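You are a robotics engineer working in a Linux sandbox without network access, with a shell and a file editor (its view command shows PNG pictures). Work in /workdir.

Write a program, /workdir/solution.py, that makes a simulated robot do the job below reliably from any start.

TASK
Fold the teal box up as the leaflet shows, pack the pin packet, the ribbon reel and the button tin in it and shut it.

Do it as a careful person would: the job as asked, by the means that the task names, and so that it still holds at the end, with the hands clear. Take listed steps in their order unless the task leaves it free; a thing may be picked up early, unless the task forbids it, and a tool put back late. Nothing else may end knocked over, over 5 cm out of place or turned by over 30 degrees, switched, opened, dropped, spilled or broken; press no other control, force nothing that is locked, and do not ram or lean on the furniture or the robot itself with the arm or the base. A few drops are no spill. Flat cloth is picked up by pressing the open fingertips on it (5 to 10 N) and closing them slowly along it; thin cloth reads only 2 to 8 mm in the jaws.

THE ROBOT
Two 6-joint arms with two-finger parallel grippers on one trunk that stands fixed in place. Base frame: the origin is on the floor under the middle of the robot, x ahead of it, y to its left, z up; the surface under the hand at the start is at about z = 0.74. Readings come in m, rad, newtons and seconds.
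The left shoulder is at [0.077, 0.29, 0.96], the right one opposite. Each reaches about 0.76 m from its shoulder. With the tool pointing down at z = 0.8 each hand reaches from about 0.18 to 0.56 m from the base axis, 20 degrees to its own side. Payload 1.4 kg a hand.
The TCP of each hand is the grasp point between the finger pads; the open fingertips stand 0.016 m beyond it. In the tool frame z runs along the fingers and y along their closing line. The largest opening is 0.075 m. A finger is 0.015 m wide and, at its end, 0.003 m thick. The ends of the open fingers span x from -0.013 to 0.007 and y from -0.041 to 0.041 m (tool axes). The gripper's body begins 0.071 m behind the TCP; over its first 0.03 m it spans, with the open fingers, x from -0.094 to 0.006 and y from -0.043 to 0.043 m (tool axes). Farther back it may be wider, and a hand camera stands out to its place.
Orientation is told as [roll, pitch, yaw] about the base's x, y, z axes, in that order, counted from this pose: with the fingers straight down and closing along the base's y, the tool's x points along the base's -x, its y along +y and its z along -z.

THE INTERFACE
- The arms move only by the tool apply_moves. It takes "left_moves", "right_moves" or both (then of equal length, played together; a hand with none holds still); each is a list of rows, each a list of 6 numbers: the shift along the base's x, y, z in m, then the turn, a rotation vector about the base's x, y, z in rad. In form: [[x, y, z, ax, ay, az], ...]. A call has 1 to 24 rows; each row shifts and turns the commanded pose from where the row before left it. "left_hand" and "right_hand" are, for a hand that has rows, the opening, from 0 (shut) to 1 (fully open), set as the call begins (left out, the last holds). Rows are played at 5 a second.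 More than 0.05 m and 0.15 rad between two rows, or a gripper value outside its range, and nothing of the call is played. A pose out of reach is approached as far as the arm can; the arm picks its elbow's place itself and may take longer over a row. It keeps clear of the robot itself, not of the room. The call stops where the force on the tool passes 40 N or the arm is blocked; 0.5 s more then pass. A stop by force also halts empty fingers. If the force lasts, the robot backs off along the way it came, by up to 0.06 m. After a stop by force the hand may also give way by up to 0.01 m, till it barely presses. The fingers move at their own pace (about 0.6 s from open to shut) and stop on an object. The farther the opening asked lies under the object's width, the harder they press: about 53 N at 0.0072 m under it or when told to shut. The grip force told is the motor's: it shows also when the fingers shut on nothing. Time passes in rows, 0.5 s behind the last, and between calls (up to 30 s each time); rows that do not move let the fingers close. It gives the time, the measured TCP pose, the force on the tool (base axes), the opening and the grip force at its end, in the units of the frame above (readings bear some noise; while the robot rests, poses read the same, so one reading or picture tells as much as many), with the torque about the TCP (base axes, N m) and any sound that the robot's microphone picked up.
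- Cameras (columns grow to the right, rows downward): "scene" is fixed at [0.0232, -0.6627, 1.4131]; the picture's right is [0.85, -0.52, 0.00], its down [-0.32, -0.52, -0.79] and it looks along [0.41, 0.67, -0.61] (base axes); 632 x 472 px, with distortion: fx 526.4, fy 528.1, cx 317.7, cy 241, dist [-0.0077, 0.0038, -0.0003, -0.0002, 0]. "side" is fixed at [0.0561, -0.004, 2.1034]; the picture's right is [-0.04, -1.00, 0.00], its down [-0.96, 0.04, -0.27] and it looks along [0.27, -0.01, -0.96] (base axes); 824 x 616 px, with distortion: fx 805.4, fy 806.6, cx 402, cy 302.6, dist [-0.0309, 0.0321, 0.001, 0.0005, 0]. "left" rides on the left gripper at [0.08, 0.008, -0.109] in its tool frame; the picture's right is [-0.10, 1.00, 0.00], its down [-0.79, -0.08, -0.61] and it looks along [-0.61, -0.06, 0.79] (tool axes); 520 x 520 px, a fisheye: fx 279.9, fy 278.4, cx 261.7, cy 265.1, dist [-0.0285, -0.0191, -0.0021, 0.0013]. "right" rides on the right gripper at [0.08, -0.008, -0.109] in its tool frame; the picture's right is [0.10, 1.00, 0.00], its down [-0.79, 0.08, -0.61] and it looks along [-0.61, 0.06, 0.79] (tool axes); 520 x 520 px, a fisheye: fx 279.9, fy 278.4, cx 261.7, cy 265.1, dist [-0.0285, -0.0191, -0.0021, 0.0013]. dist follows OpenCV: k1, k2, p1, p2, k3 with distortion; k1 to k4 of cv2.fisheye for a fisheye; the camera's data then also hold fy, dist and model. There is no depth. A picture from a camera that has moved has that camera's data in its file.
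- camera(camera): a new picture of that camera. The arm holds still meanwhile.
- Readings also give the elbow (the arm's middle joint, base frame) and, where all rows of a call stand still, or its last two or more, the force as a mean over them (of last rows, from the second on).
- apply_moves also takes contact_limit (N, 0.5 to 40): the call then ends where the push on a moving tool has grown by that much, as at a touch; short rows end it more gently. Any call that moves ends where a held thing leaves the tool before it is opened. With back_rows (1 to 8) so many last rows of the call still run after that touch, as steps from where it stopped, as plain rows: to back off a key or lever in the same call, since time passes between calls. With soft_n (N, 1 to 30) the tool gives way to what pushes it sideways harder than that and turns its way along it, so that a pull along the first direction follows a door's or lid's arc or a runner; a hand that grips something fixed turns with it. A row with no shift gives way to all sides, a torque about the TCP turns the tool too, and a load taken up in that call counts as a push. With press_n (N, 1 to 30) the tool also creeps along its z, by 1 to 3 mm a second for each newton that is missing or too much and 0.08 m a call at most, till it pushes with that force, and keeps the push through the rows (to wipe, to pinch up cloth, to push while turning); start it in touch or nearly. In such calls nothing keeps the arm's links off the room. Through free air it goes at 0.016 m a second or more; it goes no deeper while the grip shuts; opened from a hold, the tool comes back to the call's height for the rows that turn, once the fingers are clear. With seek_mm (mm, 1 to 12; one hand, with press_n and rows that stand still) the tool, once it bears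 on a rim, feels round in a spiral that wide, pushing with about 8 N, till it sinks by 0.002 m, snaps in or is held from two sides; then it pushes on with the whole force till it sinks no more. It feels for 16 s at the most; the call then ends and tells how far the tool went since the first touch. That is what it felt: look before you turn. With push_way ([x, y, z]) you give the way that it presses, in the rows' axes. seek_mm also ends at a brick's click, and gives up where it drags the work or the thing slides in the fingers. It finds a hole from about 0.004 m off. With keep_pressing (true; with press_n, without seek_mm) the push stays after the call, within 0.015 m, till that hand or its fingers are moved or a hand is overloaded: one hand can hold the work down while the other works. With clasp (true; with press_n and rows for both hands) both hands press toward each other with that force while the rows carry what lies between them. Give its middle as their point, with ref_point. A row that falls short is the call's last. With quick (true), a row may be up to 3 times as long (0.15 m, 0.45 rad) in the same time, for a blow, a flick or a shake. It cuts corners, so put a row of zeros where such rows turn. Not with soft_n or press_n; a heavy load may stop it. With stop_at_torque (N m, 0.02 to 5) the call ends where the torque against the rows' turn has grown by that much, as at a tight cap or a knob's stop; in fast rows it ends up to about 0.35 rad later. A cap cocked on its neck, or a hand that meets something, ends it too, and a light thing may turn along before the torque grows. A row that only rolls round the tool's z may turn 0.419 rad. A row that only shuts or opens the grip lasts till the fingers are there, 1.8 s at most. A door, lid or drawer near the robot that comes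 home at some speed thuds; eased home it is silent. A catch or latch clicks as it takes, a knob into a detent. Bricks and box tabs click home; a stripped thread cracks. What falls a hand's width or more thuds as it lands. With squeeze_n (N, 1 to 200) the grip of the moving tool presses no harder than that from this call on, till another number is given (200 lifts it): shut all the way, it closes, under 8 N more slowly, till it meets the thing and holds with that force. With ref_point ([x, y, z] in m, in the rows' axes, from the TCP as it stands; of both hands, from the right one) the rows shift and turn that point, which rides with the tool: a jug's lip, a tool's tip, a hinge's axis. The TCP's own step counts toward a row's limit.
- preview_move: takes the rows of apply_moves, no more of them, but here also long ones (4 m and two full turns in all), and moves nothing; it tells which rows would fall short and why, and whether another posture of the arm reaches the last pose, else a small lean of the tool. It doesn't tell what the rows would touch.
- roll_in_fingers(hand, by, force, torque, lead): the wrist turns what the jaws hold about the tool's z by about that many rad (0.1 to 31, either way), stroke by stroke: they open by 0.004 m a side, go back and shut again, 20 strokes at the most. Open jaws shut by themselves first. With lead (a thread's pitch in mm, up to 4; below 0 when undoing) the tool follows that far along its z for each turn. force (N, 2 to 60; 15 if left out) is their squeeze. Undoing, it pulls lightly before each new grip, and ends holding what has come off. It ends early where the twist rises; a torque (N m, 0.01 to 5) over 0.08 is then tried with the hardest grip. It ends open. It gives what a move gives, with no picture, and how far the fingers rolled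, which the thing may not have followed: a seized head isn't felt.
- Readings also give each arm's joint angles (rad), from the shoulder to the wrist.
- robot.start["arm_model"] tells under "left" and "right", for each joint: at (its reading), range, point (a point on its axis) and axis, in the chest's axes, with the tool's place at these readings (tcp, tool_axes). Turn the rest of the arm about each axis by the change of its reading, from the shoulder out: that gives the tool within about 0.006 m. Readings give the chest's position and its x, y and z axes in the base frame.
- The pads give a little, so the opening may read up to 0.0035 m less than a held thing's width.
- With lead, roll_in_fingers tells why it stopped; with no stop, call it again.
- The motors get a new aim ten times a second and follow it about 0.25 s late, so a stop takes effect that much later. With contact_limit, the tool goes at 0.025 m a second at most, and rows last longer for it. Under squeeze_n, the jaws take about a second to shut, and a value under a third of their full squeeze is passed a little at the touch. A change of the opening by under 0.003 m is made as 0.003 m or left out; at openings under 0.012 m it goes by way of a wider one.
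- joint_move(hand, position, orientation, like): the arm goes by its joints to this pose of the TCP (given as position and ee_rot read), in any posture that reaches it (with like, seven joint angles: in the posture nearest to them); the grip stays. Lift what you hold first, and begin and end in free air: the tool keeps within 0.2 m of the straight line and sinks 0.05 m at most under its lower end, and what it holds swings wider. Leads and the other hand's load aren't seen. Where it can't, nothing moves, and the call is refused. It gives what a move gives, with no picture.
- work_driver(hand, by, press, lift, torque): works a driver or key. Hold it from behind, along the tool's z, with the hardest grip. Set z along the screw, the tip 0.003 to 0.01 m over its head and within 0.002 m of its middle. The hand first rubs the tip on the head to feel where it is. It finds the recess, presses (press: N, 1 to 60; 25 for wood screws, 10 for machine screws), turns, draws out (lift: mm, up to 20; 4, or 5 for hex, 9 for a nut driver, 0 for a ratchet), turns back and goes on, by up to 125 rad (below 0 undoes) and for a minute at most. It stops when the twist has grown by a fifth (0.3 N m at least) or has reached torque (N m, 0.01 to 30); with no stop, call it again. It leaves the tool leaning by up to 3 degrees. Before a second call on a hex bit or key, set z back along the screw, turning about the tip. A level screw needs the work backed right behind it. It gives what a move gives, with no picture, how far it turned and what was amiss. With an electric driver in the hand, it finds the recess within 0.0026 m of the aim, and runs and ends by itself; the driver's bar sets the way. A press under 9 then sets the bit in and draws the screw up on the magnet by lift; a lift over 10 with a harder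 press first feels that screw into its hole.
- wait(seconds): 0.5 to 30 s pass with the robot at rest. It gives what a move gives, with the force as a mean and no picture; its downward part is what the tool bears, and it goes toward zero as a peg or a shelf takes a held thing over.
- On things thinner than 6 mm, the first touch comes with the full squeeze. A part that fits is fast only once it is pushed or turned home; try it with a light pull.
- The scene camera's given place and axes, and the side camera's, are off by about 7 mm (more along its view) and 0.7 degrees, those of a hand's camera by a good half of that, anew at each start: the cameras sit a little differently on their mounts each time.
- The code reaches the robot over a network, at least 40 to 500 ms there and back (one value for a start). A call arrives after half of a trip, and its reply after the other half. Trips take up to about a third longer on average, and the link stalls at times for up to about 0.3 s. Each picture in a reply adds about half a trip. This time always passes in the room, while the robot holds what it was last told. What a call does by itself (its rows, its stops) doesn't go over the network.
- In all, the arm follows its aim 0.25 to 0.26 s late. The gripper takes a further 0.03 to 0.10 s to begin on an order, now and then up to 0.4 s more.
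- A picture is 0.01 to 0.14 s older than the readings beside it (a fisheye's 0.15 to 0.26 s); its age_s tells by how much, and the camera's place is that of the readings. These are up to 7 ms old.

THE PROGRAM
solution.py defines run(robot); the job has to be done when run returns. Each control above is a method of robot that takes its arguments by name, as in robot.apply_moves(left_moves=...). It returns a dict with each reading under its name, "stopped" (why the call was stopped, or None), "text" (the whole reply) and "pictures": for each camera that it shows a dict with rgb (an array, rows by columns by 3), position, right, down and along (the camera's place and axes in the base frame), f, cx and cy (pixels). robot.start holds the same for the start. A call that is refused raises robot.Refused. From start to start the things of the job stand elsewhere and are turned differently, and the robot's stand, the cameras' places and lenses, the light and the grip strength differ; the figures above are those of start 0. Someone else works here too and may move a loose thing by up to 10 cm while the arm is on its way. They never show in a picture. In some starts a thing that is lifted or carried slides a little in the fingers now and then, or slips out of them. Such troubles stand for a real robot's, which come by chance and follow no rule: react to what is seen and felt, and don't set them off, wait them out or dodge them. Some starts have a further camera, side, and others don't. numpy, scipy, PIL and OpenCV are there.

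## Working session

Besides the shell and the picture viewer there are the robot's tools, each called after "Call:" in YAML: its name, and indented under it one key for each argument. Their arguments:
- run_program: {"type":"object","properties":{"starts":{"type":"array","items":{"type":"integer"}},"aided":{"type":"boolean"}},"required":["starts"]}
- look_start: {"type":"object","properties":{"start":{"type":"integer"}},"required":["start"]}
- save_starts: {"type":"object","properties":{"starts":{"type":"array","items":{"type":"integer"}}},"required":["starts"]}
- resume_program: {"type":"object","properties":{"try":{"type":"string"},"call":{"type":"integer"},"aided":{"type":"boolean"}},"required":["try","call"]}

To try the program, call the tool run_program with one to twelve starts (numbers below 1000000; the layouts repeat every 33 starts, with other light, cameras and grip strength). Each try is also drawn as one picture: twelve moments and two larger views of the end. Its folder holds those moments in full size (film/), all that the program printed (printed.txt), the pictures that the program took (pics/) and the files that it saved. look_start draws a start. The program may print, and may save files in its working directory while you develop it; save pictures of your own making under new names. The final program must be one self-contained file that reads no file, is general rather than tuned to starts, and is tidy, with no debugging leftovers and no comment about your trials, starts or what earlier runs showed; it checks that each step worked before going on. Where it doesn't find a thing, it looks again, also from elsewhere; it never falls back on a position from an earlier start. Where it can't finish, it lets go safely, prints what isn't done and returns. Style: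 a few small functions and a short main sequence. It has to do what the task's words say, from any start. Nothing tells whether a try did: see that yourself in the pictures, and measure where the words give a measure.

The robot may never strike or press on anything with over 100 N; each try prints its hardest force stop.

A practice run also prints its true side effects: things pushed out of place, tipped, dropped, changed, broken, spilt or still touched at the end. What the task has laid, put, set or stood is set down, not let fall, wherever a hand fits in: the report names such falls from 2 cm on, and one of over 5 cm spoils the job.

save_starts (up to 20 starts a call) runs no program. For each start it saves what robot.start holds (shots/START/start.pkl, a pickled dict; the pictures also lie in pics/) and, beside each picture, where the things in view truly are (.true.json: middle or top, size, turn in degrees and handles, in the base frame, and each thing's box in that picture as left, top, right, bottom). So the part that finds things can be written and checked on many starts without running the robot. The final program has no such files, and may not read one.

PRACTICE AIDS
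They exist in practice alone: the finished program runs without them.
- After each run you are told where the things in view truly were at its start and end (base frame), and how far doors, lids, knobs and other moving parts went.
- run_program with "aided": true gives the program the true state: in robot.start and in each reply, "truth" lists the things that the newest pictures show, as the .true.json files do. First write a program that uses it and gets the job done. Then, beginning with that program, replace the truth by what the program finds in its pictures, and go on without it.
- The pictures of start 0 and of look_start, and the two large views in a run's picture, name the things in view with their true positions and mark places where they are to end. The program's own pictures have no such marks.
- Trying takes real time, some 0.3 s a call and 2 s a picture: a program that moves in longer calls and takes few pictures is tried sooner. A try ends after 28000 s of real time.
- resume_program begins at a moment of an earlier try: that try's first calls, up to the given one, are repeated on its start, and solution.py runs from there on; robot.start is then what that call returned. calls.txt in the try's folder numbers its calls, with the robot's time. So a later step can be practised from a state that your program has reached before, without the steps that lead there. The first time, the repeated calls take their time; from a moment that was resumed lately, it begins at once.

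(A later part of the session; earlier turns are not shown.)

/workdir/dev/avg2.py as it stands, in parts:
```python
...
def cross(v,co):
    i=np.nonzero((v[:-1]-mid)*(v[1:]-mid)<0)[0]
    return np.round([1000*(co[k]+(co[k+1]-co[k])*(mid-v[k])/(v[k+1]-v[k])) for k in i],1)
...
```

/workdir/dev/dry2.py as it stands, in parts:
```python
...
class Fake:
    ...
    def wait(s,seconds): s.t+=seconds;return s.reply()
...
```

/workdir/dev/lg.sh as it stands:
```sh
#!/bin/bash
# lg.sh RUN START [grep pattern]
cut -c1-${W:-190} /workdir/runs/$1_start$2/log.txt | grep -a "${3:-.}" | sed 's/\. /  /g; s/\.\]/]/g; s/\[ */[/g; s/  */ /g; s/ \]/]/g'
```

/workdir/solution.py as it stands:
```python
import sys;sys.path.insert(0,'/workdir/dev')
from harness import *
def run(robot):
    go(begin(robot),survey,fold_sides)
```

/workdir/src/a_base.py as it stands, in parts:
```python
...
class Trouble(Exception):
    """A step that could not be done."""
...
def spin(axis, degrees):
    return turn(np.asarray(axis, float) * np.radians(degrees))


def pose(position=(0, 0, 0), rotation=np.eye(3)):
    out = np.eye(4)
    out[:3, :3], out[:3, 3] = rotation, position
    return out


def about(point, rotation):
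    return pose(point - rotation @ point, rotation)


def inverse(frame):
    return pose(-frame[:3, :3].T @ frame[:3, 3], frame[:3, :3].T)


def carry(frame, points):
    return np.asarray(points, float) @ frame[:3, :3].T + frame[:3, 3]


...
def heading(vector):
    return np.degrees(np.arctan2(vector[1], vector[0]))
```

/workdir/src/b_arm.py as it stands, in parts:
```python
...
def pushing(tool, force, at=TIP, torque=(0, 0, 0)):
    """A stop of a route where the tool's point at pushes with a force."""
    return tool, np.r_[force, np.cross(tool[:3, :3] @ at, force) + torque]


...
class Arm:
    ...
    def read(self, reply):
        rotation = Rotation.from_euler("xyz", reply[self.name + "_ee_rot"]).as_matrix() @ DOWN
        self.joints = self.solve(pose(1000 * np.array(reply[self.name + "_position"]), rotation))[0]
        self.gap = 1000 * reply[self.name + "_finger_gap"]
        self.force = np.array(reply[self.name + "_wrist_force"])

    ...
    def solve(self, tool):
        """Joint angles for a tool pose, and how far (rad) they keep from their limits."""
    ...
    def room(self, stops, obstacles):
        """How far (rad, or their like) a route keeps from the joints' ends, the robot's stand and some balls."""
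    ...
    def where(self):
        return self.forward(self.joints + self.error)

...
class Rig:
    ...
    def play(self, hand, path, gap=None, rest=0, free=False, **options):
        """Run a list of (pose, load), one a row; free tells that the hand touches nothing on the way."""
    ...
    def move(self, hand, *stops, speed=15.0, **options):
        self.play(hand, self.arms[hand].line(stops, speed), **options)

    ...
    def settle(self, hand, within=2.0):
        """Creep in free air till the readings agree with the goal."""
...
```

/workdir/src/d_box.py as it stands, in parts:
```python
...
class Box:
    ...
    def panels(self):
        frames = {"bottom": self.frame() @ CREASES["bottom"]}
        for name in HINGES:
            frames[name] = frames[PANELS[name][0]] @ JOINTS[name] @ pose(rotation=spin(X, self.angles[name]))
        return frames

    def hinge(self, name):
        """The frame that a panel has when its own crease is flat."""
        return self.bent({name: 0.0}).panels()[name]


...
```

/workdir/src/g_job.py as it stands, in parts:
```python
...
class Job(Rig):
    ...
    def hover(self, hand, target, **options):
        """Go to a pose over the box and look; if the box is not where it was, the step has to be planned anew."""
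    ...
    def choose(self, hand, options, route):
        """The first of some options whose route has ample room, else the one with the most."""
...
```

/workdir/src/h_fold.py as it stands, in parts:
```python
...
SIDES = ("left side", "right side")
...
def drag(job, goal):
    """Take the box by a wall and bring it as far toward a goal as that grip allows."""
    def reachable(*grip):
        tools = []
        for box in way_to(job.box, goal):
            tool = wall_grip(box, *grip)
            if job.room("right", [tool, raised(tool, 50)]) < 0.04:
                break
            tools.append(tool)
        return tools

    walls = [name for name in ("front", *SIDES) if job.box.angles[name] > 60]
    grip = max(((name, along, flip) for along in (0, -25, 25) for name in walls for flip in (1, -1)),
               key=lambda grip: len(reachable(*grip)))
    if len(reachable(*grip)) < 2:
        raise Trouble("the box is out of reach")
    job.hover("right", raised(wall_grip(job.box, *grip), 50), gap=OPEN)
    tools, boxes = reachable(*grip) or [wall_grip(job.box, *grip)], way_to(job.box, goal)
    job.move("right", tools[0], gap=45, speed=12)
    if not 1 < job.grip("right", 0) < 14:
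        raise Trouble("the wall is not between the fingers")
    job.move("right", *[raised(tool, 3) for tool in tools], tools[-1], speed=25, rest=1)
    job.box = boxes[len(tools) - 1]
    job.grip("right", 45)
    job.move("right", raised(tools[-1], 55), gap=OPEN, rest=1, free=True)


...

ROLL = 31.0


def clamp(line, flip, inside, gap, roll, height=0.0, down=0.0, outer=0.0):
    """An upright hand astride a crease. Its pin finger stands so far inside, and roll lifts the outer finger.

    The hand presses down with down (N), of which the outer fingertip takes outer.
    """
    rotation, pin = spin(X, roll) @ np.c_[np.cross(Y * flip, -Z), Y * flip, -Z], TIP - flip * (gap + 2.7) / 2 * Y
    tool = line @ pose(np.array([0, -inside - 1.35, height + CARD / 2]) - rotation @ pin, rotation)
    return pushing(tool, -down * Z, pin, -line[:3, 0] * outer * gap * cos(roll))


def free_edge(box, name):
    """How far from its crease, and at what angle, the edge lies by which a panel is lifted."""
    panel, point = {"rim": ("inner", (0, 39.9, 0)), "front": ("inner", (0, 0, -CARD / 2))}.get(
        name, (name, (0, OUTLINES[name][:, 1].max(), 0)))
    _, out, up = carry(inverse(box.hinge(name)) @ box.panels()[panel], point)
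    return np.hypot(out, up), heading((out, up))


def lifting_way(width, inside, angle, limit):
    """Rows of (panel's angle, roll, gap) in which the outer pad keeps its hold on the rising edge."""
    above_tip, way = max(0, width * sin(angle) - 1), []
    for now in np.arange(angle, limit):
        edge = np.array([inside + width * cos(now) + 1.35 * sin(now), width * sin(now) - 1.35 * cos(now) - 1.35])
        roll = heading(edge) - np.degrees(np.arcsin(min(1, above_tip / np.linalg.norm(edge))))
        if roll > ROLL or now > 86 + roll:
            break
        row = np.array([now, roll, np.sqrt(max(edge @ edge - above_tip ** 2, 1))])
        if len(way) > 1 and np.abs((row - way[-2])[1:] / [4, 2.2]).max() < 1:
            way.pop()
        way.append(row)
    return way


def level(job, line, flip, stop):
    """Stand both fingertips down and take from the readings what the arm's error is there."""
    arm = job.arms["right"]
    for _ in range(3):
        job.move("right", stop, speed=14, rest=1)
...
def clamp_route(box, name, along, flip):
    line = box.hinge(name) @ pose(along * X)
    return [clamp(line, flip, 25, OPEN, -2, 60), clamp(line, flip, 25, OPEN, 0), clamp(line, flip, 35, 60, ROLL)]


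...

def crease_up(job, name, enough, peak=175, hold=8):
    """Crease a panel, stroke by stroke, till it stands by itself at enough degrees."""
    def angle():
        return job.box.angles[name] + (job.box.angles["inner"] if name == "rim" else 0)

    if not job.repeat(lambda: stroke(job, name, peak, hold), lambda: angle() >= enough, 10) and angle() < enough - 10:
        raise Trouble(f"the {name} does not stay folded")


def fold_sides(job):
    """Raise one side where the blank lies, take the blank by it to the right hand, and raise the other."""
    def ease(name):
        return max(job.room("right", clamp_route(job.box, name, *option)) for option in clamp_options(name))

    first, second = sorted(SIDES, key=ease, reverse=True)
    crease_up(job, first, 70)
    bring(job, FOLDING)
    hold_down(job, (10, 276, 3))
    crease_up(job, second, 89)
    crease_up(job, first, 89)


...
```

Call:
run_program:
  starts: [0,26,17]
  aided: true

```text
start 0: the program ran to its end; ended at 355 s after 196 calls; force stops 5, the hardest at 40 N; side effects: notions lid is still touched; picture: runs/070_start0/film.png
truly, at the start (base frame, m): teal box middle [0.394, -0.15, 0.741], turned -110.0 degrees; pin packet middle [0.333, 0.212, 0.756], turned 30.0 degrees; teal box inside top [0.395, -0.15, 0.743], turned -110.0 degrees; ribbon reel middle [0.371, 0.147, 0.756], turned -153.0 degrees; button tin middle [0.397, 0.075, 0.756], turned 19.0 degrees; goods tray middle [0.366, 0.145, 0.745], turned 27.0 degrees; teal box inner wall middle [0.255, -0.098, 0.741], turned to 0.0 degrees (shut 90.0, open 0.0); teal box wall top middle [0.278, -0.107, 0.741], turned to -0.0 degrees (shut 90.0, open 0.0); teal box front wall middle [0.302, -0.115,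 0.741], turned to -0.0 degrees (shut 90.0, open 0.0); teal box left front ear middle [0.336, -0.018, 0.741], turned to -0.0 degrees (shut 90.0, open 0.0); teal box right front ear middle [0.264, -0.211, 0.741], turned to -0.0 degrees (shut 90.0, open 0.0); teal box left side middle [0.43, -0.053, 0.741], turned to 0.0 degrees (shut 90.0, open 0.0); teal box right side middle [0.358, -0.246, 0.741], turned to 0.0 degrees (shut 90.0, open 0.0); teal box back wall middle [0.486, -0.184, 0.741], turned to -0.0 degrees (shut 90.0, open 0.0); teal box left back ear middle [0.521, -0.087, 0.741], turned to 0.0 degrees (shut 90.0, open 0.0); teal box right back ear middle [0.449, -0.28, 0.741], turned to 0.0 degrees (shut 90.0, open 0.0)
truly, at the end (base frame, m): teal box middle [0.364, -0.354, 0.741], turned -19.0 degrees; pin packet middle [0.333, 0.212, 0.756], turned 30.0 degrees; teal box inside top [0.364, -0.352, 0.743], turned -19.0 degrees; ribbon reel middle [0.371, 0.147, 0.756], turned -153.0 degrees; button tin middle [0.397, 0.075, 0.756], turned 19.0 degrees; teal box lid flap middle [0.455, -0.089, 0.742], turned to 0.1 degrees (shut 90.0, open 0.0); teal box right side middle [0.461, -0.388, 0.742], turned to 0.2 degrees (shut 90.0, open 0.0); teal box lid middle [0.426, -0.173, 0.742], turned to -0.1 degrees (shut 90.0, open 0.0); teal box right lid wing middle [0.515, -0.201, 0.742], turned to 0.1 degrees (shut 90.0, open 0.0); teal box right back ear middle [0.493, -0.295, 0.742], turned to 0.6 degrees (shut 90.0, open 0.0); teal box right front ear middle [0.429, -0.482, 0.742], turned to 0.4 degrees (shut 90.0, open 0.0); teal box left lid wing middle [0.339, -0.14, 0.742], turned to 0.2 degrees (shut 90.0, open 0.0); teal box front wall middle [0.332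, -0.447, 0.742], turned to 0.1 degrees (shut 90.0, open 0.0); teal box back wall middle [0.396, -0.261, 0.742], turned to 0.1 degrees (shut 90.0, open 0.0); teal box wall top middle [0.324, -0.471, 0.742], turned to -0.0 degrees (shut 90.0, open 0.0); teal box inner wall middle [0.316, -0.494, 0.742], turned to -0.0 degrees (shut 90.0, open 0.0)
truly, parts that move: teal box inner wall turns from 90 (shut) to 0 (open) degrees: 0 at the start, 0 to 0 on the way, -0 at the end; teal box wall top turns from 90 (shut) to 0 (open) degrees: -0 at the start, -0 to -0 on the way, -0 at the end; teal box front wall turns from 90 (shut) to 0 (open) degrees: -0 at the start, -0 to 0.5 on the way, 0.1 at the end; teal box left front ear turns from 90 (shut) to 0 (open) degrees: -0 at the start, -1.2 to -0 on the way, -1.1 at the end; teal box right front ear turns from 90 (shut) to 0 (open) degrees: -0 at the start, -0 to 0.4 on the way, 0.4 at the end; teal box left side turns from 90 (shut) to 0 (open) degrees: 0 at the start, 0 to 118.3 on the way, 68.6 at the end; teal box right side turns from 90 (shut) to 0 (open) degrees: 0 at the start, -0.1 to 0.4 on the way, 0.2 at the end; teal box back wall turns from 90 (shut) to 0 (open) degrees: -0 at the start, -0 to 0.2 on the way, 0.1 at the end
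FAILED Trouble('the right side does not stay folded')
t355 LS67 RS6

start 26: the program ran to its end; ended at 188 s after 122 calls; force stops 10, the hardest at 40 N; side effects: none; picture: runs/070_start26/film.png
truly, at the start (base frame, m): teal box middle [0.429, -0.182, 0.741], turned -87.0 degrees; pin packet middle [0.438, 0.128, 0.756], turned -87.0 degrees; teal box inside top [0.431, -0.182, 0.743], turned -87.0 degrees; ribbon reel middle [0.363, 0.122, 0.756], turned 90.0 degrees; button tin middle [0.287, 0.131, 0.756], turned -98.0 degrees; teal box left front ear middle [0.323, -0.085, 0.741], turned to -0.0 degrees (shut 90.0, open 0.0); goods tray middle [0.363, 0.127, 0.745], turned -90.0 degrees; teal box wall top middle [0.306, -0.189, 0.741], turned to -0.0 degrees (shut 90.0, open 0.0); teal box front wall middle [0.331, -0.188, 0.741], turned to -0.0 degrees (shut 90.0, open 0.0); teal box inner wall middle [0.282, -0.191, 0.741], turned to 0.0 degrees (shut 90.0, open 0.0); teal box left side middle [0.423, -0.079, 0.741], turned to 0.0 degrees (shut 90.0, open 0.0); teal box right front ear middle [0.335, -0.291, 0.741], turned to -0.0 degrees (shut 90.0, open 0.0); teal box right side middle [0.435, -0.285, 0.741], turned to 0.0 degrees (shut 90.0, open 0.0); teal box left back ear middle [0.521, -0.074, 0.741], turned to 0.0 degrees (shut 90.0, open 0.0); teal box back wall middle [0.527, -0.177, 0.741], turned to -0.0 degrees (shut 90.0, open 0.0); teal box right back ear middle [0.533, -0.28, 0.741], turned to 0.0 degrees (shut 90.0, open 0.0)
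truly, at the end (base frame, m): teal box middle [0.429, -0.183, 0.741], turned -87.0 degrees; pin packet middle [0.438, 0.128, 0.756], turned -87.0 degrees; teal box inside top [0.43, -0.183, 0.743], turned -87.0 degrees; ribbon reel middle [0.363, 0.122, 0.756], turned 90.0 degrees; button tin middle [0.287, 0.131, 0.756], turned -98.0 degrees; teal box right side middle [0.434, -0.286, 0.742], turned to 0.3 degrees (shut 90.0, open 0.0); teal box right front ear middle [0.334, -0.29, 0.742], turned to 0.1 degrees (shut 90.0, open 0.0); teal box right back ear middle [0.531, -0.281, 0.742], turned to 0.1 degrees (shut 90.0, open 0.0); teal box front wall middle [0.331, -0.187, 0.742], turned to 0.0 degrees (shut 90.0, open 0.0); teal box back wall middle [0.527, -0.178, 0.742], turned to 0.0 degrees (shut 90.0, open 0.0); teal box wall top middle [0.306, -0.189, 0.742], turned to -0.0 degrees (shut 90.0, open 0.0); teal box inner wall middle [0.281, -0.19, 0.742], turned to -0.0 degrees (shut 90.0, open 0.0); teal box right lid wing middle [0.627, -0.266, 0.742], turned to 0.0 degrees (shut 90.0, open 0.0); teal box left side middle [0.424, -0.08, 0.742], turned to 0.1 degrees (shut 90.0, open 0.0); teal box lid middle [0.62, -0.173, 0.742], turned to -0.0 degrees (shut 90.0, open 0.0); teal box left front ear middle [0.323, -0.085, 0.742], turned to 0.0 degrees (shut 90.0, open 0.0)
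truly, parts that move: teal box left front ear turns from 90 (shut) to 0 (open) degrees: -0 at the start, -0 to -0 on the way, 0 at the end; teal box wall top turns from 90 (shut) to 0 (open) degrees: -0 at the start, -0 to -0 on the way, -0 at the end; teal box front wall turns from 90 (shut) to 0 (open) degrees: -0 at the start, -0 to -0 on the way, 0 at the end; teal box inner wall turns from 90 (shut) to 0 (open) degrees: 0 at the start, 0 to 0 on the way, -0 at the end; teal box left side turns from 90 (shut) to 0 (open) degrees: 0 at the start, 0 to 0.1 on the way, 0.1 at the end; teal box right front ear turns from 90 (shut) to 0 (open) degrees: -0 at the start, -0 to 0.1 on the way, 0.1 at the end; teal box right side turns from 90 (shut) to 0 (open) degrees: 0 at the start, 0 to 0.3 on the way, 0.3 at the end; teal box left back ear turns from 90 (shut) to 0 (open) degrees: 0 at the start, 0 to 0 on the way, 0 at the end
FAILED Trouble('the right side does not stay folded')
t188 RS4

start 17: the program ran to its end; ended at 211 s after 124 calls; force stops 0; side effects: none; picture: runs/070_start17/film.png
truly, at the start (base frame, m): teal box middle [0.517, -0.194, 0.741], turned 163.0 degrees; pin packet middle [0.442, 0.184, 0.756], turned 54.0 degrees; teal box inside top [0.517, -0.196, 0.743], turned 163.0 degrees; ribbon reel middle [0.503, 0.141, 0.756], turned -129.0 degrees; button tin middle [0.557, 0.086, 0.756], turned 43.0 degrees; teal box right side middle [0.419, -0.164, 0.741], turned to 0.0 degrees (shut 90.0, open 0.0); teal box right front ear middle [0.448, -0.068, 0.741], turned to -0.0 degrees (shut 90.0, open 0.0); teal box right back ear middle [0.39, -0.257, 0.741], turned to 0.0 degrees (shut 90.0, open 0.0); teal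 box front wall middle [0.546, -0.101, 0.741], turned to -0.0 degrees (shut 90.0, open 0.0); teal box wall top middle [0.554, -0.077, 0.741], turned to -0.0 degrees (shut 90.0, open 0.0); teal box right lid wing middle [0.371, -0.352, 0.741], turned to 0.0 degrees (shut 90.0, open 0.0); teal box back wall middle [0.488, -0.288, 0.741], turned to -0.0 degrees (shut 90.0, open 0.0); teal box inner wall middle [0.561, -0.053, 0.741], turned to 0.0 degrees (shut 90.0, open 0.0); yellow t-shirt middle [0.641, 0.407, 0.772], its own corners (two of the hem, then the upper outer ends) [[0.637, 0.486, 0.741], [0.645, 0.414, 0.741], [0.543, 0.358, 0.741], [0.718, 0.462, 0.741]], the middle of its top edge [0.618, 0.323, 0.745], 20% lying open; teal box lid middle [0.461, -0.377, 0.741], turned to 0.0 degrees (shut 90.0, open 0.0); goods tray middle [0.5, 0.137, 0.745], turned 51.0 degrees
truly, at the end (base frame, m): teal box middle [0.5, -0.187, 0.741], turned 162.0 degrees; pin packet middle [0.442, 0.184, 0.756], turned 54.0 degrees; teal box inside top [0.499, -0.188, 0.743], turned 162.0 degrees; ribbon reel middle [0.503, 0.141, 0.756], turned -129.0 degrees; button tin middle [0.557, 0.086, 0.756], turned 43.0 degrees; teal box right back ear middle [0.372, -0.248, 0.742], turned to 0.3 degrees (shut 90.0, open 0.0); teal box right side middle [0.402, -0.155, 0.742], turned to 1.0 degrees (shut 90.0, open 0.0); teal box back wall middle [0.47, -0.28, 0.742], turned to 0.0 degrees (shut 90.0, open 0.0); teal box right lid wing middle [0.352, -0.343, 0.742], turned to 0.0 degrees (shut 90.0, open 0.0); teal box right front ear middle [0.433, -0.06, 0.742], turned to 0.2 degrees (shut 90.0, open 0.0); teal box lid middle [0.441, -0.369, 0.742], turned to -0.0 degrees (shut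 90.0, open 0.0); teal box front wall middle [0.53, -0.093, 0.742], turned to 0.8 degrees (shut 90.0, open 0.0); teal box wall top middle [0.538, -0.07, 0.742], turned to 0.1 degrees (shut 90.0, open 0.0); teal box left back ear middle [0.568, -0.311, 0.742], turned to 0.2 degrees (shut 90.0, open 0.0); teal box left side middle [0.598, -0.219, 0.742], turned to 0.3 degrees (shut 90.0, open 0.0); teal box inner wall middle [0.545, -0.046, 0.743], turned to 0.1 degrees (shut 90.0, open 0.0)
truly, parts that move: teal box right side turns from 90 (shut) to 0 (open) degrees: 0 at the start, 0 to 1.4 on the way, 1 at the end; teal box right front ear turns from 90 (shut) to 0 (open) degrees: -0 at the start, -0 to 0.2 on the way, 0.2 at the end; teal box right back ear turns from 90 (shut) to 0 (open) degrees: 0 at the start, 0 to 0.3 on the way, 0.3 at the end; teal box front wall turns from 90 (shut) to 0 (open) degrees: -0 at the start, -0 to 0.9 on the way, 0.8 at the end; teal box wall top turns from 90 (shut) to 0 (open) degrees: -0 at the start, -0 to 0.2 on the way, 0.1 at the end; teal box right lid wing turns from 90 (shut) to 0 (open) degrees: 0 at the start, 0 to 0 on the way, 0 at the end; teal box back wall turns from 90 (shut) to 0 (open) degrees: -0 at the start, -0 to 0.3 on the way, 0 at the end; teal box inner wall turns from 90 (shut) to 0 (open) degrees: 0 at the start, 0 to 0.1 on the way, 0.1 at the end
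FAILED Trouble('the right side does not stay folded')
t211 RS8
```

```bash
cd /workdir; W=150 dev/lg.sh 070 26 | sed -n 5,22p; echo; W=150 dev/lg.sh 070 17 | sed -n 5,36p
```

```text
mark survey: call 18 t35
L23 t42 r s0.85 [435 -176 -85] d[5.6 6.4 2] 
 m24 stroke r tip[94 -2 11] off[1 -2 -2] g75 f[-0 0 1] [429 -182 -87] 
 m26 level r tip[93 0 2] off[-0 0 1] g75 f[-2 -0 21] [429 -182 -87] 
 m27 stroke r tip[94 -2 0] off[1 -2 -1] g75 f[-1 2 26] [429 -182 -87] 
[28] stops so far: 1, the hardest at 40 N
[28] stopped in row 1 (right hand): the force on the tool passed its limit at 40 N (the readings are from after the stop); the commanded pose is now t
 m28 stroke r tip[93 1 2] off[0 0 0] g72 f[-0 1 4] [429 -183 -87] 
 TROUBLE a move was cut short: stopped in row 1 (right hand): the force on the tool passed its limit at 40 N (the readings are from after the stop); 
 m29 let_go r tip[93 1 3] off[0 -0 0] g75 f[-0 1 1] [429 -182 -87] 
 m30 let_go r tip[94 -3 20] off[1 -4 -8] g75 f[-1 -0 0] [429 -182 -87] 
 m31 let_go r tip[95 1 69] off[1 -0 -3] g75 f[0 -0 0] [429 -182 -87] 
L32 t54 r s0.92 [435 -176 -85] d[6.2 5.7 1.8] RS4 | RS4/0
 m33 stroke r tip[93 -5 11] off[-0 -5 -2] g75 f[-0 1 -0] [429 -182 -87] 
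 m36 level r tip[93 -3 4] off[0 0 0] g75 f[-1 -0 3] [429 -183 -87] 
 TROUBLE a move was cut short: stopped in row 3 (right hand): the force on the tool passed its limit at 40 N (the readings are from after the stop); 
 m37 let_go r tip[93 -3 4] off[-0 -0 0] g75 f[0 0 1] [429 -183 -87] 
 m38 let_go r tip[93 -6 24] off[0 -4 -5] g75 f[-1 0 -0] [429 -183 -87] 

mark survey: call 18 t32
L21 t38 r s0.87 [522 -184 -195] d[5.5 10.5 2.2] 
 m22 stroke r tip[93 40 14] off[0 -0 0] g75 f[-0 -0 0] [517 -194 163] 
 m23 level r tip[101 45 3] off[7 5 1] g75 f[4 2 23] [517 -194 163] 
 m24 stroke r tip[105 47 1] off[12 7 -0] g75 f[3 2 24] [517 -194 163] 
 m25 stroke r tip[98 46 1] off[5 6 -0] g60 f[2 1 24] [517 -194 163] 
 m26 stroke r tip[86 44 16] off[-6 4 -2] g53 f[0 2 27] [517 -194 163] 
 m27 stroke r tip[104 41 8] off[-4 1 2] g75 f[-2 0 3] [515 -194 163] 
 m28 stroke r tip[106 41 59] off[-1 1 -2] g75 f[-1 -1 -0] [515 -194 163] 
L29 t56 r s0.87 [521 -184 -195] d[6.4 9.8 2] RS2 
 m30 stroke r tip[95 21 13] off[2 1 -1] g75 f[-0 0 0] [515 -194 163] 
 m32 level r tip[101 27 2] off[8 7 0] g74 f[4 3 24] [515 -194 163] 
 m33 stroke r tip[104 29 0] off[11 9 -1] g75 f[2 2 26] [515 -194 163] 
 m34 stroke r tip[99 27 0] off[6 7 -1] g59 f[1 2 25] [515 -194 163] 
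 m35 stroke r tip[86 25 16] off[-7 5 -2] g52 f[-1 2 28] [515 -194 163] 
 m36 stroke r tip[106 22 8] off[-4 2 2] g75 f[-2 1 3] [511 -193 163] 
 m37 stroke r tip[109 21 60] off[1 1 -1] g75 f[-1 -1 0] [511 -193 163] 
L38 t76 r s0.85 [516 -183 -195] d[4.7 10 1.7] RS8 | RS8/1
 m39 stroke r tip[95 41 10] off[3 1 -3] g75 f[0 -1 1] [511 -193 163] 
 m42 level r tip[100 46 3] off[7 6 2] g75 f[5 3 25] [511 -193 163] 
 m43 level r tip[100 46 3] off[7 6 1] g75 f[4 2 22] [511 -193 163] 
 m44 level r tip[100 46 2] off[7 6 1] g75 f[4 3 22] [511 -193 163] 
 m45 stroke r tip[103 48 1] off[11 8 -1] g75 f[1 2 24] [511 -193 163] 
 m46 stroke r tip[88 45 -1] off[-5 5 -2] g31 f[-3 2 21] [507 -191 163] 
 TROUBLE the outer finger has missed the edge
 m47 let_go r tip[101 44 4] off[13 -1 5] g75 f[4 1 8] [508 -191 163] 
 m48 let_go r tip[85 43 26] off[-4 -2 2] g75 f[1 -0 -0] [508 -192 163] 
 m49 let_go r tip[81 42 74] off[-8 -3 5] g75 f[-0 1 -1] [508 -192 163] 
L50 t94 r s0.81 [508 -182 -195] d[0.1 9.7 1.8] RS9 | RS9/1
 m51 stroke r tip[94 42 11] off[1 2 -2] g75 f[-0 0 1] [508 -192 163] 
 m55 level r tip[107 50 -5] off[14 10 -6] g75 f[3 3 20] [508 -192 163] 
 m56 level r tip[105 51 3] off[13 11 2] g75 f[5 3 24] [508 -192 163] 
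```

```bash
cd /workdir; W=150 dev/lg.sh 070 0 | sed -n 6,62p
```

```text
L23 t38 r s0.85 [392 -147 -110] d[-2.5 3.5 0.4] 
 m24 stroke r tip[-93 2 15] off[0 2 1] g75 f[-1 -0 1] [394 -150 -110] 
[28] stops so far: 1, the hardest at 40 N
[28] stopped in row 4 (right hand): the force on the tool passed its limit at 40 N (the readings are from after the stop); the commanded pose is now t
 m28 level r tip[-91 -2 4] off[0 0 0] g75 f[1 0 4] [394 -150 -110] 
 TROUBLE a move was cut short: stopped in row 4 (right hand): the force on the tool passed its limit at 40 N (the readings are from after the stop); 
 m29 let_go r tip[-91 -2 4] off[-0 -0 0] g75 f[0 -0 1] [394 -150 -110] 
 m30 let_go r tip[-92 -2 23] off[0 -1 -6] g75 f[-1 -0 -0] [394 -150 -110] 
 m31 let_go r tip[-95 1 72] off[-3 2 -3] g75 f[-0 1 -1] [394 -150 -110] 
L32 t48 r s0.81 [392 -146 -110] d[-2.2 3.8 0.4] LS7 | LS7/0
 m33 stroke r tip[-91 -2 12] off[2 -2 -2] g75 f[0 0 0] [394 -150 -110] 
 m38 level r tip[-88 -1 0] off[5 -1 -1] g75 f[3 -1 18] [394 -150 -110] 
 m39 stroke r tip[-90 -1 0] off[3 -1 -1] g74 f[7 -0 28] [394 -150 -110] 
 m40 stroke r tip[-95 -2 -0] off[-2 -2 -2] g63 f[1 1 28] [394 -148 -110] 
 m41 stroke r tip[-84 -2 16] off[4 -2 -2] g55 f[-2 1 21] [394 -148 -110] LS46
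 m42 stroke r tip[-104 -0 8] off[-0 -0 2] g75 f[2 -1 0] [394 -148 -110] LS18
 m43 stroke r tip[-104 3 64] off[-2 3 2] g75 f[2 -2 1] [394 -148 -110] LS18
L44 t72 r s0.90 [392 -145 -110] d[-1.8 2.5 0.4] LS19 
 m45 stroke r tip[-91 -1 13] off[0 -1 -0] g75 f[-1 1 0] [394 -148 -110] LS18
 m46 level r tip[-89 -2 -0] off[2 -2 -1] g75 f[-3 1 23] [394 -148 -110] LS18
 m47 stroke r tip[-89 -2 -0] off[1 -2 -2] g75 f[3 -1 29] [394 -148 -111] LS18
 m48 stroke r tip[-90 -3 4] off[0 0 0] g72 f[1 -0 4] [395 -147 -111] LS18
 TROUBLE a move was cut short: stopped in row 1 (right hand): the force on the tool passed its limit at 40 N (the readings are from after the stop); 
 m49 let_go r tip[-90 -3 4] off[-0 -0 0] g75 f[1 -0 0] [394 -148 -111] LS18
 m50 let_go r tip[-88 -6 15] off[2 -4 -14] g75 f[0 0 -0] [394 -148 -111] LS18
 m51 let_go r tip[-94 -0 68] off[-4 2 -6] g75 f[-1 -0 0] [394 -148 -111] LS18
L52 t84 r s0.91 [393 -145 -110] d[-1.4 2.6 1.4] LS19 
 m53 stroke r tip[-89 -1 9] off[2 -1 -5] g75 f[-0 0 1] [394 -148 -111] LS18
 m58 level r tip[-88 -4 -2] off[3 -4 -3] g74 f[3 -1 18] [394 -148 -111] LS18
 m59 level r tip[-88 -4 2] off[3 -4 0] g74 f[4 -2 18] [394 -148 -111] LS18
 m60 stroke r tip[-89 -4 0] off[2 -4 -1] g74 f[8 -2 28] [394 -148 -111] LS18
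 m61 stroke r tip[-93 -4 -0] off[-2 -4 -1] g67 f[3 -0 28] [395 -145 -111] LS18
 m62 stroke r tip[-78 -3 15] off[5 -3 -3] g53 f[-1 -0 20] [395 -145 -111] LS72
 m63 stroke r tip[-98 -2 8] off[1 -2 2] g75 f[2 -2 0] [396 -145 -111] LS34
 m64 stroke r tip[-101 2 64] off[-1 2 2] g75 f[2 -2 0] [396 -145 -111] LS34
L65 t109 r s0.92 [393 -144 -110] d[-2.8 0.9 1.4] LS33 
 m66 stroke r tip[-84 -3 12] off[2 -3 -1] g75 f[0 0 1] [396 -145 -111] LS33
 m70 stroke r tip[-84 -1 -4] off[2 -1 -5] g74 f[2 -1 31] [396 -145 -111] LS33
 m71 stroke r tip[-85 -1 2] off[0 0 0] g72 f[0 1 6] [396 -144 -111] LS33
 TROUBLE a move was cut short: stopped in row 1 (right hand): the force on the tool passed its limit at 40 N (the readings are from after the stop); 
 m72 let_go r tip[-85 -2 3] off[-0 -1 1] g74 f[0 1 0] [396 -145 -111] LS33
 m73 let_go r tip[-86 -3 16] off[0 -1 -11] g74 f[1 2 -1] [396 -145 -111] LS33
 m74 let_go r tip[-89 0 65] off[-3 2 -7] g74 f[0 0 1] [396 -145 -111] LS33
L75 t122 r s0.92 [394 -143 -110] d[-2.5 1.7 1.3] LS32 
 m76 stroke r tip[-85 -1 8] off[2 -1 -6] g74 f[-1 0 1] [396 -145 -111] LS33
 m81 stroke r tip[-83 -2 -3] off[3 -2 -5] g74 f[3 1 30] [396 -145 -111] LS33
 m82 stroke r tip[-83 -2 -4] off[3 -2 -5] g70 f[2 -1 31] [396 -144 -111] LS33
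 m83 stroke r tip[-60 -1 8] off[7 -1 -7] g36 f[-3 1 17] [396 -144 -111] LS112
 m84 stroke r tip[-73 -2 -0] off[-17 -2 -4] g16 f[-1 -2 24] [396 -144 -111] LS107
 m86 stroke r tip[-56 2 4] off[-1 2 -3] g15 f[-4 1 8] [393 -159 -110] LS118
 m87 stroke r tip[-89 -0 6] off[-0 -0 0] g75 f[1 -2 1] [393 -165 -110] LS69
 m88 stroke r tip[-94 1 63] off[-1 1 1] g75 f[3 -1 -0] [393 -165 -110] LS69
L89 t160 r s0.91 [392 -160 -109] d[-0.8 5.3 1] LS70 
 m90 drag r tip[-85 -0 23] off[0 -0 0] g45 f[1 -3 0] [393 -165 -110] LS69
 m91 drag r tip[-83 0 25] off[3 0 2] g2 f[1 -2 0] [393 -165 -109] LS79
 m92 drag r tip[191 -42 23] off[4 -7 -0] g2 f[-1 -2 9] [368 -353 -18] LS81
 m93 drag r tip[-92 -4 23] off[-7 -4 0] g45 f[1 -1 1] [368 -353 -18] LS69
```

```bash
cd /workdir; W=130 dev/lg.sh 070 0 | sed -n 68,104p; grep -l fold4 runs/*/solution.py | head -20
```

```text
 m105 stroke r tip[90 1 11] off[-3 1 -2] g75 f[-1 0 0] [368 -353 -18] 
 m109 level r tip[90 1 1] off[-3 1 -0] g74 f[-2 2 22] [368 -353 -18] 
 m110 stroke r tip[90 1 0] off[-3 1 -1] g74 f[-8 -1 29] [368 -353 -18] 
 m111 stroke r tip[96 1 -0] off[3 1 -2] g58 f[-3 2 28] [370 -354 -18] 
 TROUBLE the outer finger has missed the edge
 m112 let_go r tip[105 1 4] off[9 -0 4] g75 f[-1 1 8] [370 -354 -18] 
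 m113 let_go r tip[100 1 27] off[3 0 2] g75 f[0 0 -0] [370 -354 -18] 
 m114 let_go r tip[104 2 74] off[7 1 4] g75 f[1 1 0] [370 -354 -18] 
L115 t208 r s0.93 [371 -352 -18] d[0.5 1.6 0.3] LS67 RS5 | RS5/0
 m116 stroke r tip[91 -1 13] off[-2 -1 -0] g75 f[-0 -1 -0] [370 -354 -18] 
 m118 level r tip[88 3 -0] off[-5 3 -1] g75 f[-3 0 19] [370 -354 -18] 
 m119 stroke r tip[89 1 1] off[-4 1 -1] g74 f[-6 -0 29] [370 -354 -18] 
 m120 stroke r tip[98 1 -1] off[5 1 -2] g55 f[-2 -1 28] [371 -355 -18] 
 TROUBLE the outer finger has missed the edge
 m121 let_go r tip[108 0 4] off[10 -1 5] g74 f[-2 0 4] [370 -355 -18] 
 m122 let_go r tip[102 1 24] off[3 -0 -0] g75 f[0 1 -0] [370 -355 -18] 
 m123 let_go r tip[105 2 74] off[6 1 4] g75 f[0 1 -0] [370 -355 -18] 
L124 t226 r s0.92 [371 -353 -18] d[1.4 2.2 0.4] LS67 RS5 | RS5/0
 m125 stroke r tip[91 -0 12] off[-2 -0 -1] g75 f[-0 -0 0] [370 -355 -18] 
 m129 level r tip[88 1 3] off[0 0 0] g74 f[-0 2 4] [370 -355 -18] 
 TROUBLE a move was cut short: stopped in row 4 (right hand): the force on the tool passed its limit at 40 N (the readings are fr
 m130 let_go r tip[88 1 3] off[-0 -0 0] g74 f[0 1 3] [370 -355 -18] 
 m131 let_go r tip[92 -0 24] off[2 -1 -5] g75 f[1 -0 0] [370 -355 -18] 
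 m132 let_go r tip[96 1 72] off[6 -0 -1] g75 f[-0 1 0] [370 -355 -18] 
L133 t237 r s0.93 [372 -354 -18] d[1.6 1.5 0.4] LS67 RS5 | RS5/0
 m134 stroke r tip[90 -2 12] off[-3 -2 -1] g75 f[-0 1 1] [370 -355 -18] 
 m137 level r tip[87 -1 0] off[-6 -1 -1] g74 f[-1 1 23] [370 -355 -18] 
 m138 stroke r tip[88 -1 0] off[-5 -1 -1] g74 f[-8 0 29] [370 -355 -18] 
 m139 stroke r tip[98 -1 -0] off[5 -1 -2] g54 f[-2 0 27] [370 -356 -18] 
 TROUBLE the outer finger has missed the edge
 m140 let_go r tip[108 -1 4] off[10 -0 5] g75 f[-1 1 5] [370 -355 -18] 
 m141 let_go r tip[98 -1 18] off[-1 -0 -7] g75 f[1 -0 -2] [370 -355 -18] 
 m142 let_go r tip[104 0 70] off[5 1 0] g75 f[0 1 -0] [370 -355 -18] 
L143 t256 r s0.92 [372 -354 -18] d[1.6 0.8 0.4] LS67 RS6 | RS6/0
 m144 stroke r tip[90 0 11] off[-3 0 -2] g75 f[0 -1 -0] [370 -355 -18] 
 m147 level r tip[87 2 1] off[-6 2 -1] g74 f[-3 -0 20] [369 -355 -18] 
 m148 stroke r tip[87 0 -0] off[-6 0 -1] g74 f[-6 -1 30] [369 -355 -18] 
runs/058_start26/solution.py
runs/059_start26/solution.py
runs/060_start26/solution.py
runs/062_start26/solution.py
runs/063_start26/solution.py
runs/064_start26/solution.py
```

```bash
cd /workdir; python3 - <<'E'
p='src/h_fold.py';s=open(p).read()
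a=s.index("ROLL = 31.0");b=s.index("def crease_up")
s=s[:a]+'''ROLL = 31.0


class Clamp:
    """The right hand astride a crease: one finger pins the card inside it, the other one lifts the panel."""

    def __init__(self, box, name, along, flip):
        self.line, self.flip = box.hinge(name) @ pose(along * X), flip
        self.width, self.angle = free_edge(box, name)
        self.edge = self.width * cos(self.angle)
        self.inside = min(46 if name == "rim" else 50, 68 - self.edge)

    def at(self, gap, roll, height=0.0, down=0.0, outer=0.0, inward=0.0):
        """Roll lifts the outer finger. The hand presses down and inward (N); the outer fingertip takes outer of it."""
        rotation = spin(X, roll) @ np.c_[np.cross(Y * self.flip, -Z), Y * self.flip, -Z]
        pin = TIP - self.flip * (gap + 2.7) / 2 * Y
        tool = self.line @ pose(np.array([0, -self.inside - 1.35, height + CARD / 2]) - rotation @ pin, rotation)
        return pushing(tool, -down * Z - inward * self.line[:3, 1], pin, -self.line[:3, 0] * outer * gap * cos(roll))

    def route(self):
        return [self.at(OPEN, -2, 60), self.at(OPEN, -2), self.at(50, ROLL)]

    def follow(self, arm):
        """Go on from where the pin finger has got to."""
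        pin = carry(inverse(self.line) @ arm.where(), TIP - self.flip * (arm.gap + 2.7) / 2 * Y)
        shift = pin[1] + self.inside + 1.35
        self.line = self.line @ pose(shift * Y)
        return shift


def free_edge(box, name):
    """How far from its crease, and at what angle, the edge lies by which a panel is lifted."""
    panel, point = {"rim": ("inner", (0, 39.9, 0)), "front": ("inner", (0, 0, -CARD / 2))}.get(
        name, (name, (0, OUTLINES[name][:, 1].max(), 0)))
    _, out, up = carry(inverse(box.hinge(name)) @ box.panels()[panel], point)
    return np.hypot(out, up), heading((out, up))


def lifting_way(width, inside, angle, limit):
    """Rows of (panel's angle, roll, gap) in which the outer pad keeps its hold on the rising edge."""
    above_tip, way = max(0, width * sin(angle) - 1), []
    for now in np.arange(angle, limit):
        edge = np.array([inside + width * cos(now) + 1.35 * sin(now), width * sin(now) - 1.35 * cos(now) - 1.35])
        roll = heading(edge) - np.degrees(np.arcsin(min(1, above_tip / np.linalg.norm(edge))))
        if roll > ROLL or now > 86 + roll:
            break
        row = np.array([now, roll, np.sqrt(max(edge @ edge - above_tip ** 2, 1))])
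        if len(way) > 1 and np.abs((row - way[-2])[1:] / [4, 2.2]).max() < 1:
            way.pop()
        way.append(row)
    return way


def clamp_options(name):
    if name in ("rim", "front"):
        return [(-16 * flip, flip) for flip in (1, -1)]
    middle = {"left wing": 10, "right wing": -10}.get(name, 0)
    return [(middle + shift, flip) for shift in ((0, -20, 20, -40, 40) if name in SIDES else (0, -15, 15))
            for flip in (1, -1)]


def level(job, clamp):
    """Stand both fingertips down and take from the readings what the arm's error is there."""
    arm, line = job.arms["right"], clamp.line
    for _ in range(3):
        job.move("right", clamp.at(OPEN, -2, down=16, outer=8), speed=12, rest=1)
        tool = inverse(line) @ arm.where()
        tip, skew = carry(tool, TIP), -2.06 - np.degrees(np.arcsin(tool[2, 1] * clamp.flip))
        if abs(skew) > 8 or abs(tip[2]) > 9:
            raise Trouble("the fingertips have not come down as they should")
        arm.error = arm.solve(line @ pose(-tip[2] * Z) @ about(tip, spin(X, skew)) @ tool)[0] - arm.joints
        if abs(skew) < 1.5 and abs(tip[2]) < 3:
            return


def catch_edge(job, clamp):
    """Close the fingers till the outer one has come to rest against the edge of a low panel."""
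    arm = job.arms["right"]
    job.move("right", clamp.at(OPEN, -2, down=19, outer=2.5, inward=2), speed=12)
    clamp.follow(arm)
    for attempt in range(5):
        gap = arm.gap
        job.move("right", clamp.at(gap - 3, -2, down=27 if attempt else 19, outer=2.5, inward=6 if attempt else 3),
                 gap=30, squeeze_n=17 if attempt else 11, speed=14)
        if abs(clamp.follow(arm) + arm.gap - gap) < 2 and attempt:
            break
    if arm.gap < clamp.edge + 8:
        raise Trouble("the outer finger has missed the edge")


def lift_edge(job, clamp, peak):
    """Roll the hand so that the panel rises, and tell how far the hand has rolled."""
    arm = job.arms["right"]
    if clamp.angle < 25:
        level(job, clamp)
        catch_edge(job, clamp)
    else:
        job.move("right", clamp.at(OPEN, -2, down=21, outer=2.5, inward=2), speed=12)
        job.move("right", clamp.at(60, -2, down=24, inward=4), gap=clamp.inside + 4, squeeze_n=14, speed=6, rest=3)
        clamp.follow(arm)
    if clamp.angle < 25 or arm.gap > 58:
        way = lifting_way(clamp.width, arm.gap - clamp.edge, clamp.angle, peak)
        floor = way[-1][2] - 3
    else:
        way = [(90, roll, arm.gap) for roll in np.linspace(0, ROLL if peak > 90 else 5, 8)]
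        floor = clamp.inside + 2
    job.play("right", [clamp.at(gap, roll, down=27, outer=-6 * cos(now) * min(1, (now - clamp.angle) / 25), inward=5)
                       for now, roll, gap in way], floor, rest=1, squeeze_n=17)
    return way[-1][1]


def press_over(job, clamp, peak, hold):
    """With the outer fingertip, press a panel that is past upright further over, and keep it there a while."""
    lever = clamp.inside * sin(ROLL) + 1
    tips = [np.array([clamp.inside + lever * cos(now) + 1.35 * sin(now), lever * sin(now) - 1.35 * cos(now) - 1.35])
            for now in np.linspace(90 + ROLL, peak, 4)]
    job.move("right", *[clamp.at(np.linalg.norm(tip), heading(tip), down=27, outer=outer, inward=inward)
                        for tip, outer, inward in zip(tips, (6, 12, 15, 15), (6, 5, 3, 0))],
             gap=np.linalg.norm(tips[-1]), squeeze_n=14, speed=12, rest=2)
    job.wait(hold)
    job.move("right", clamp.at(job.arms["right"].gap, ROLL, down=14), speed=25)


def stroke(job, name, peak, hold):
    """Bend a panel on as far as one grip of the clamp takes it."""
    arm = job.arms["right"]
    option = job.choose("right", clamp_options(name), lambda *option: Clamp(job.box, name, *option).route())
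    job.hover("right", Clamp(job.box, name, *option).route()[0][0], gap=OPEN)
    clamp = Clamp(job.box, name, *option)
    job.guesses = ([{"rim": 0.42 * total, "inner": 0.58 * total} for total in range(0, 135, 4)] if name == "rim"
                   else [{name: guess} for guess in range(0, 128, 4)])
    job.move("right", clamp.at(OPEN, -2, 50), clamp.at(OPEN, -2, 12), speed=20, gap=OPEN, rest=1, free=True)
    job.settle("right", 3.5)
    job.move("right", clamp.at(OPEN, -2, -1), speed=7)
    roll = lift_edge(job, clamp, peak)
    if peak > 90 and clamp.angle > 25 and clamp.inside > min(43, clamp.width) and arm.gap < clamp.inside + 8:
        press_over(job, clamp, peak, hold)
    job.move("right", clamp.at(0.7 * arm.gap + 0.3 * OPEN, 0.9 * roll, down=12), clamp.at(OPEN, 0.6 * roll, down=10),
             clamp.at(OPEN, 5, down=6), clamp.at(OPEN, 5), gap=OPEN, squeeze_n=200, speed=25)
    job.move("right", clamp.at(OPEN, -2, 60), speed=20, rest=1, free=True)


'''+s[b:]
s=s.replace('return max(job.room("right", clamp_route(job.box, name, *option)) for option in clamp_options(name))','return max(job.room("right", Clamp(job.box, name, *option).route()) for option in clamp_options(name))')
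s=s.replace('crease_up(job, first, 70)','crease_up(job, first, 62)')
s=s.replace('if job.box.angles[name] > 60]','if job.box.angles[name] > 50]')
open(p,'w').write(s)
E
cd dev; cat dry2.py; timeout 500 python3 dry2.py 0 | tail -12
```

```text
"dry run with a robot that just follows and a box that obeys: python3 dev/dry2.py starts..."
import sys,os,runpy;sys.path.insert(0,'/workdir/dev')
from harness import *
import harness
TR=pickle.load(open('/workdir/dev/trays.pkl','rb'))
class Fake:
    Refused=RuntimeError
    def __init__(s,n): s.start=start(n);s.t=0;s.n=n;s.g={h:75 for h in HANDS}
    def reply(s):
        out={'t':s.t,'stopped':None,'text':'','truth':[]}
        for h,a in lib.RIGS[-1].arms.items():
            T=a.forward(a.aim);out[h+'_position']=T[:3,3]/1000;out[h+'_ee_rot']=Rotation.from_matrix(T[:3,:3]@DOWN).as_euler('xyz')
            out[h+'_finger_gap']=s.g[h]/1000;out[h+'_wrist_force']=np.zeros(3)
        return out
    def apply_moves(s,**k):
        for h in HANDS:
            if h+'_hand' in k: s.g[h]=max(75*k[h+'_hand'],HELD[0])
        s.t+=0.2*len(k.get('left_moves') or k['right_moves'])+1;return s.reply()
    def wait(s,seconds): s.t+=seconds;return s.reply()
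HELD=[2.5]
def flook(job,hand,*a,**k):
    if not hasattr(job,'f'): job.f=1;job.box=Box(POSE[S]);job.box.place[2]=(job.box.place[2]+290)%360-290;job.goods={n:pose(TR[S][n][0],spin(Z,TR[S][n][1])) for n in SIZES}
    if job.guesses:
        g=job.guesses[0];A=job.box.angles
        if 'front' in g and 'rim' in g: new=g
        elif 'rim' in g: t=min(83,A['rim']+A['inner']+25);new={'rim':.42*t,'inner':.58*t}
        elif 'lid' in g: new=g
        else:
            n=list(g)[0];a=A[n];new={n:88 if 'ear' in n else a+16 if a<25 else 72 if n=='flap' else 95}
        job.box=job.box.bent(new)
    job.guesses=[];job.seen_from=hand;job.reply['t']+=1;return True
Job.look=flook;lib.find_goods=lambda job:None
row=Arm.row;low={}
def spyrow(a,T,load):
    q=a.solve(T)[0];o=[b for b in lib.RIGS[-1].arms.values() if b is not a][0];B=a.balls(q)
    new=[a.room([T],np.array([[0,0,0,1.]])),clearance(B,o.balls(o.aim)),(B[:10,2]-B[:10,3]).min()-TABLE];low['v']=np.minimum(low.get('v',999),new)
    if os.environ.get('V') and (new[1]<32 or new[0]<0.03 or new[2]<10): log('LOW',a.name,np.array(new)*[100,1,1],(100*q).round())
    return row(a,T,load)
Arm.row=spyrow
def st(job,tag): v=low.pop('v',[0,0,0]);OUT.append(f'{tag[-5:]}:{v[0]:.2f}/{v[1]:.0f}/{v[2]:.0f}')
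harness.stage=st;os.chdir('/tmp');Job.note=lambda job,t:OUT.append(f'<{t}>')
for S in map(int,sys.argv[1:]):
    OUT=[];open('log.txt','w');low.clear();print(S,end=' ');runpy.run_path('/workdir/solution.py')['run'](Fake(S));print('   ',*OUT[:14])
0 t124 LS95 RS95
    urvey:0.15/106/271 <the outer finger has missed the edge> <the outer finger has missed the edge> <the outer finger has missed the edge> <the outer finger has missed the edge> sides:0.30/124/17
```

```bash
cd /workdir/dev; sed -i "s|s.g\[h\]=max(75\*k\[h+'_hand'\],HELD\[0\])|s.g[h]=66 if k[h+'_hand']==0.4 and k.get('squeeze_n',200)<20 else max(75*k[h+'_hand'],HELD[0])|" dry2.py; timeout 500 python3 dry2.py 0 | tail -12
```

```text
0 t134 LS95 RS95
    urvey:0.15/106/271 sides:0.30/124/17
```

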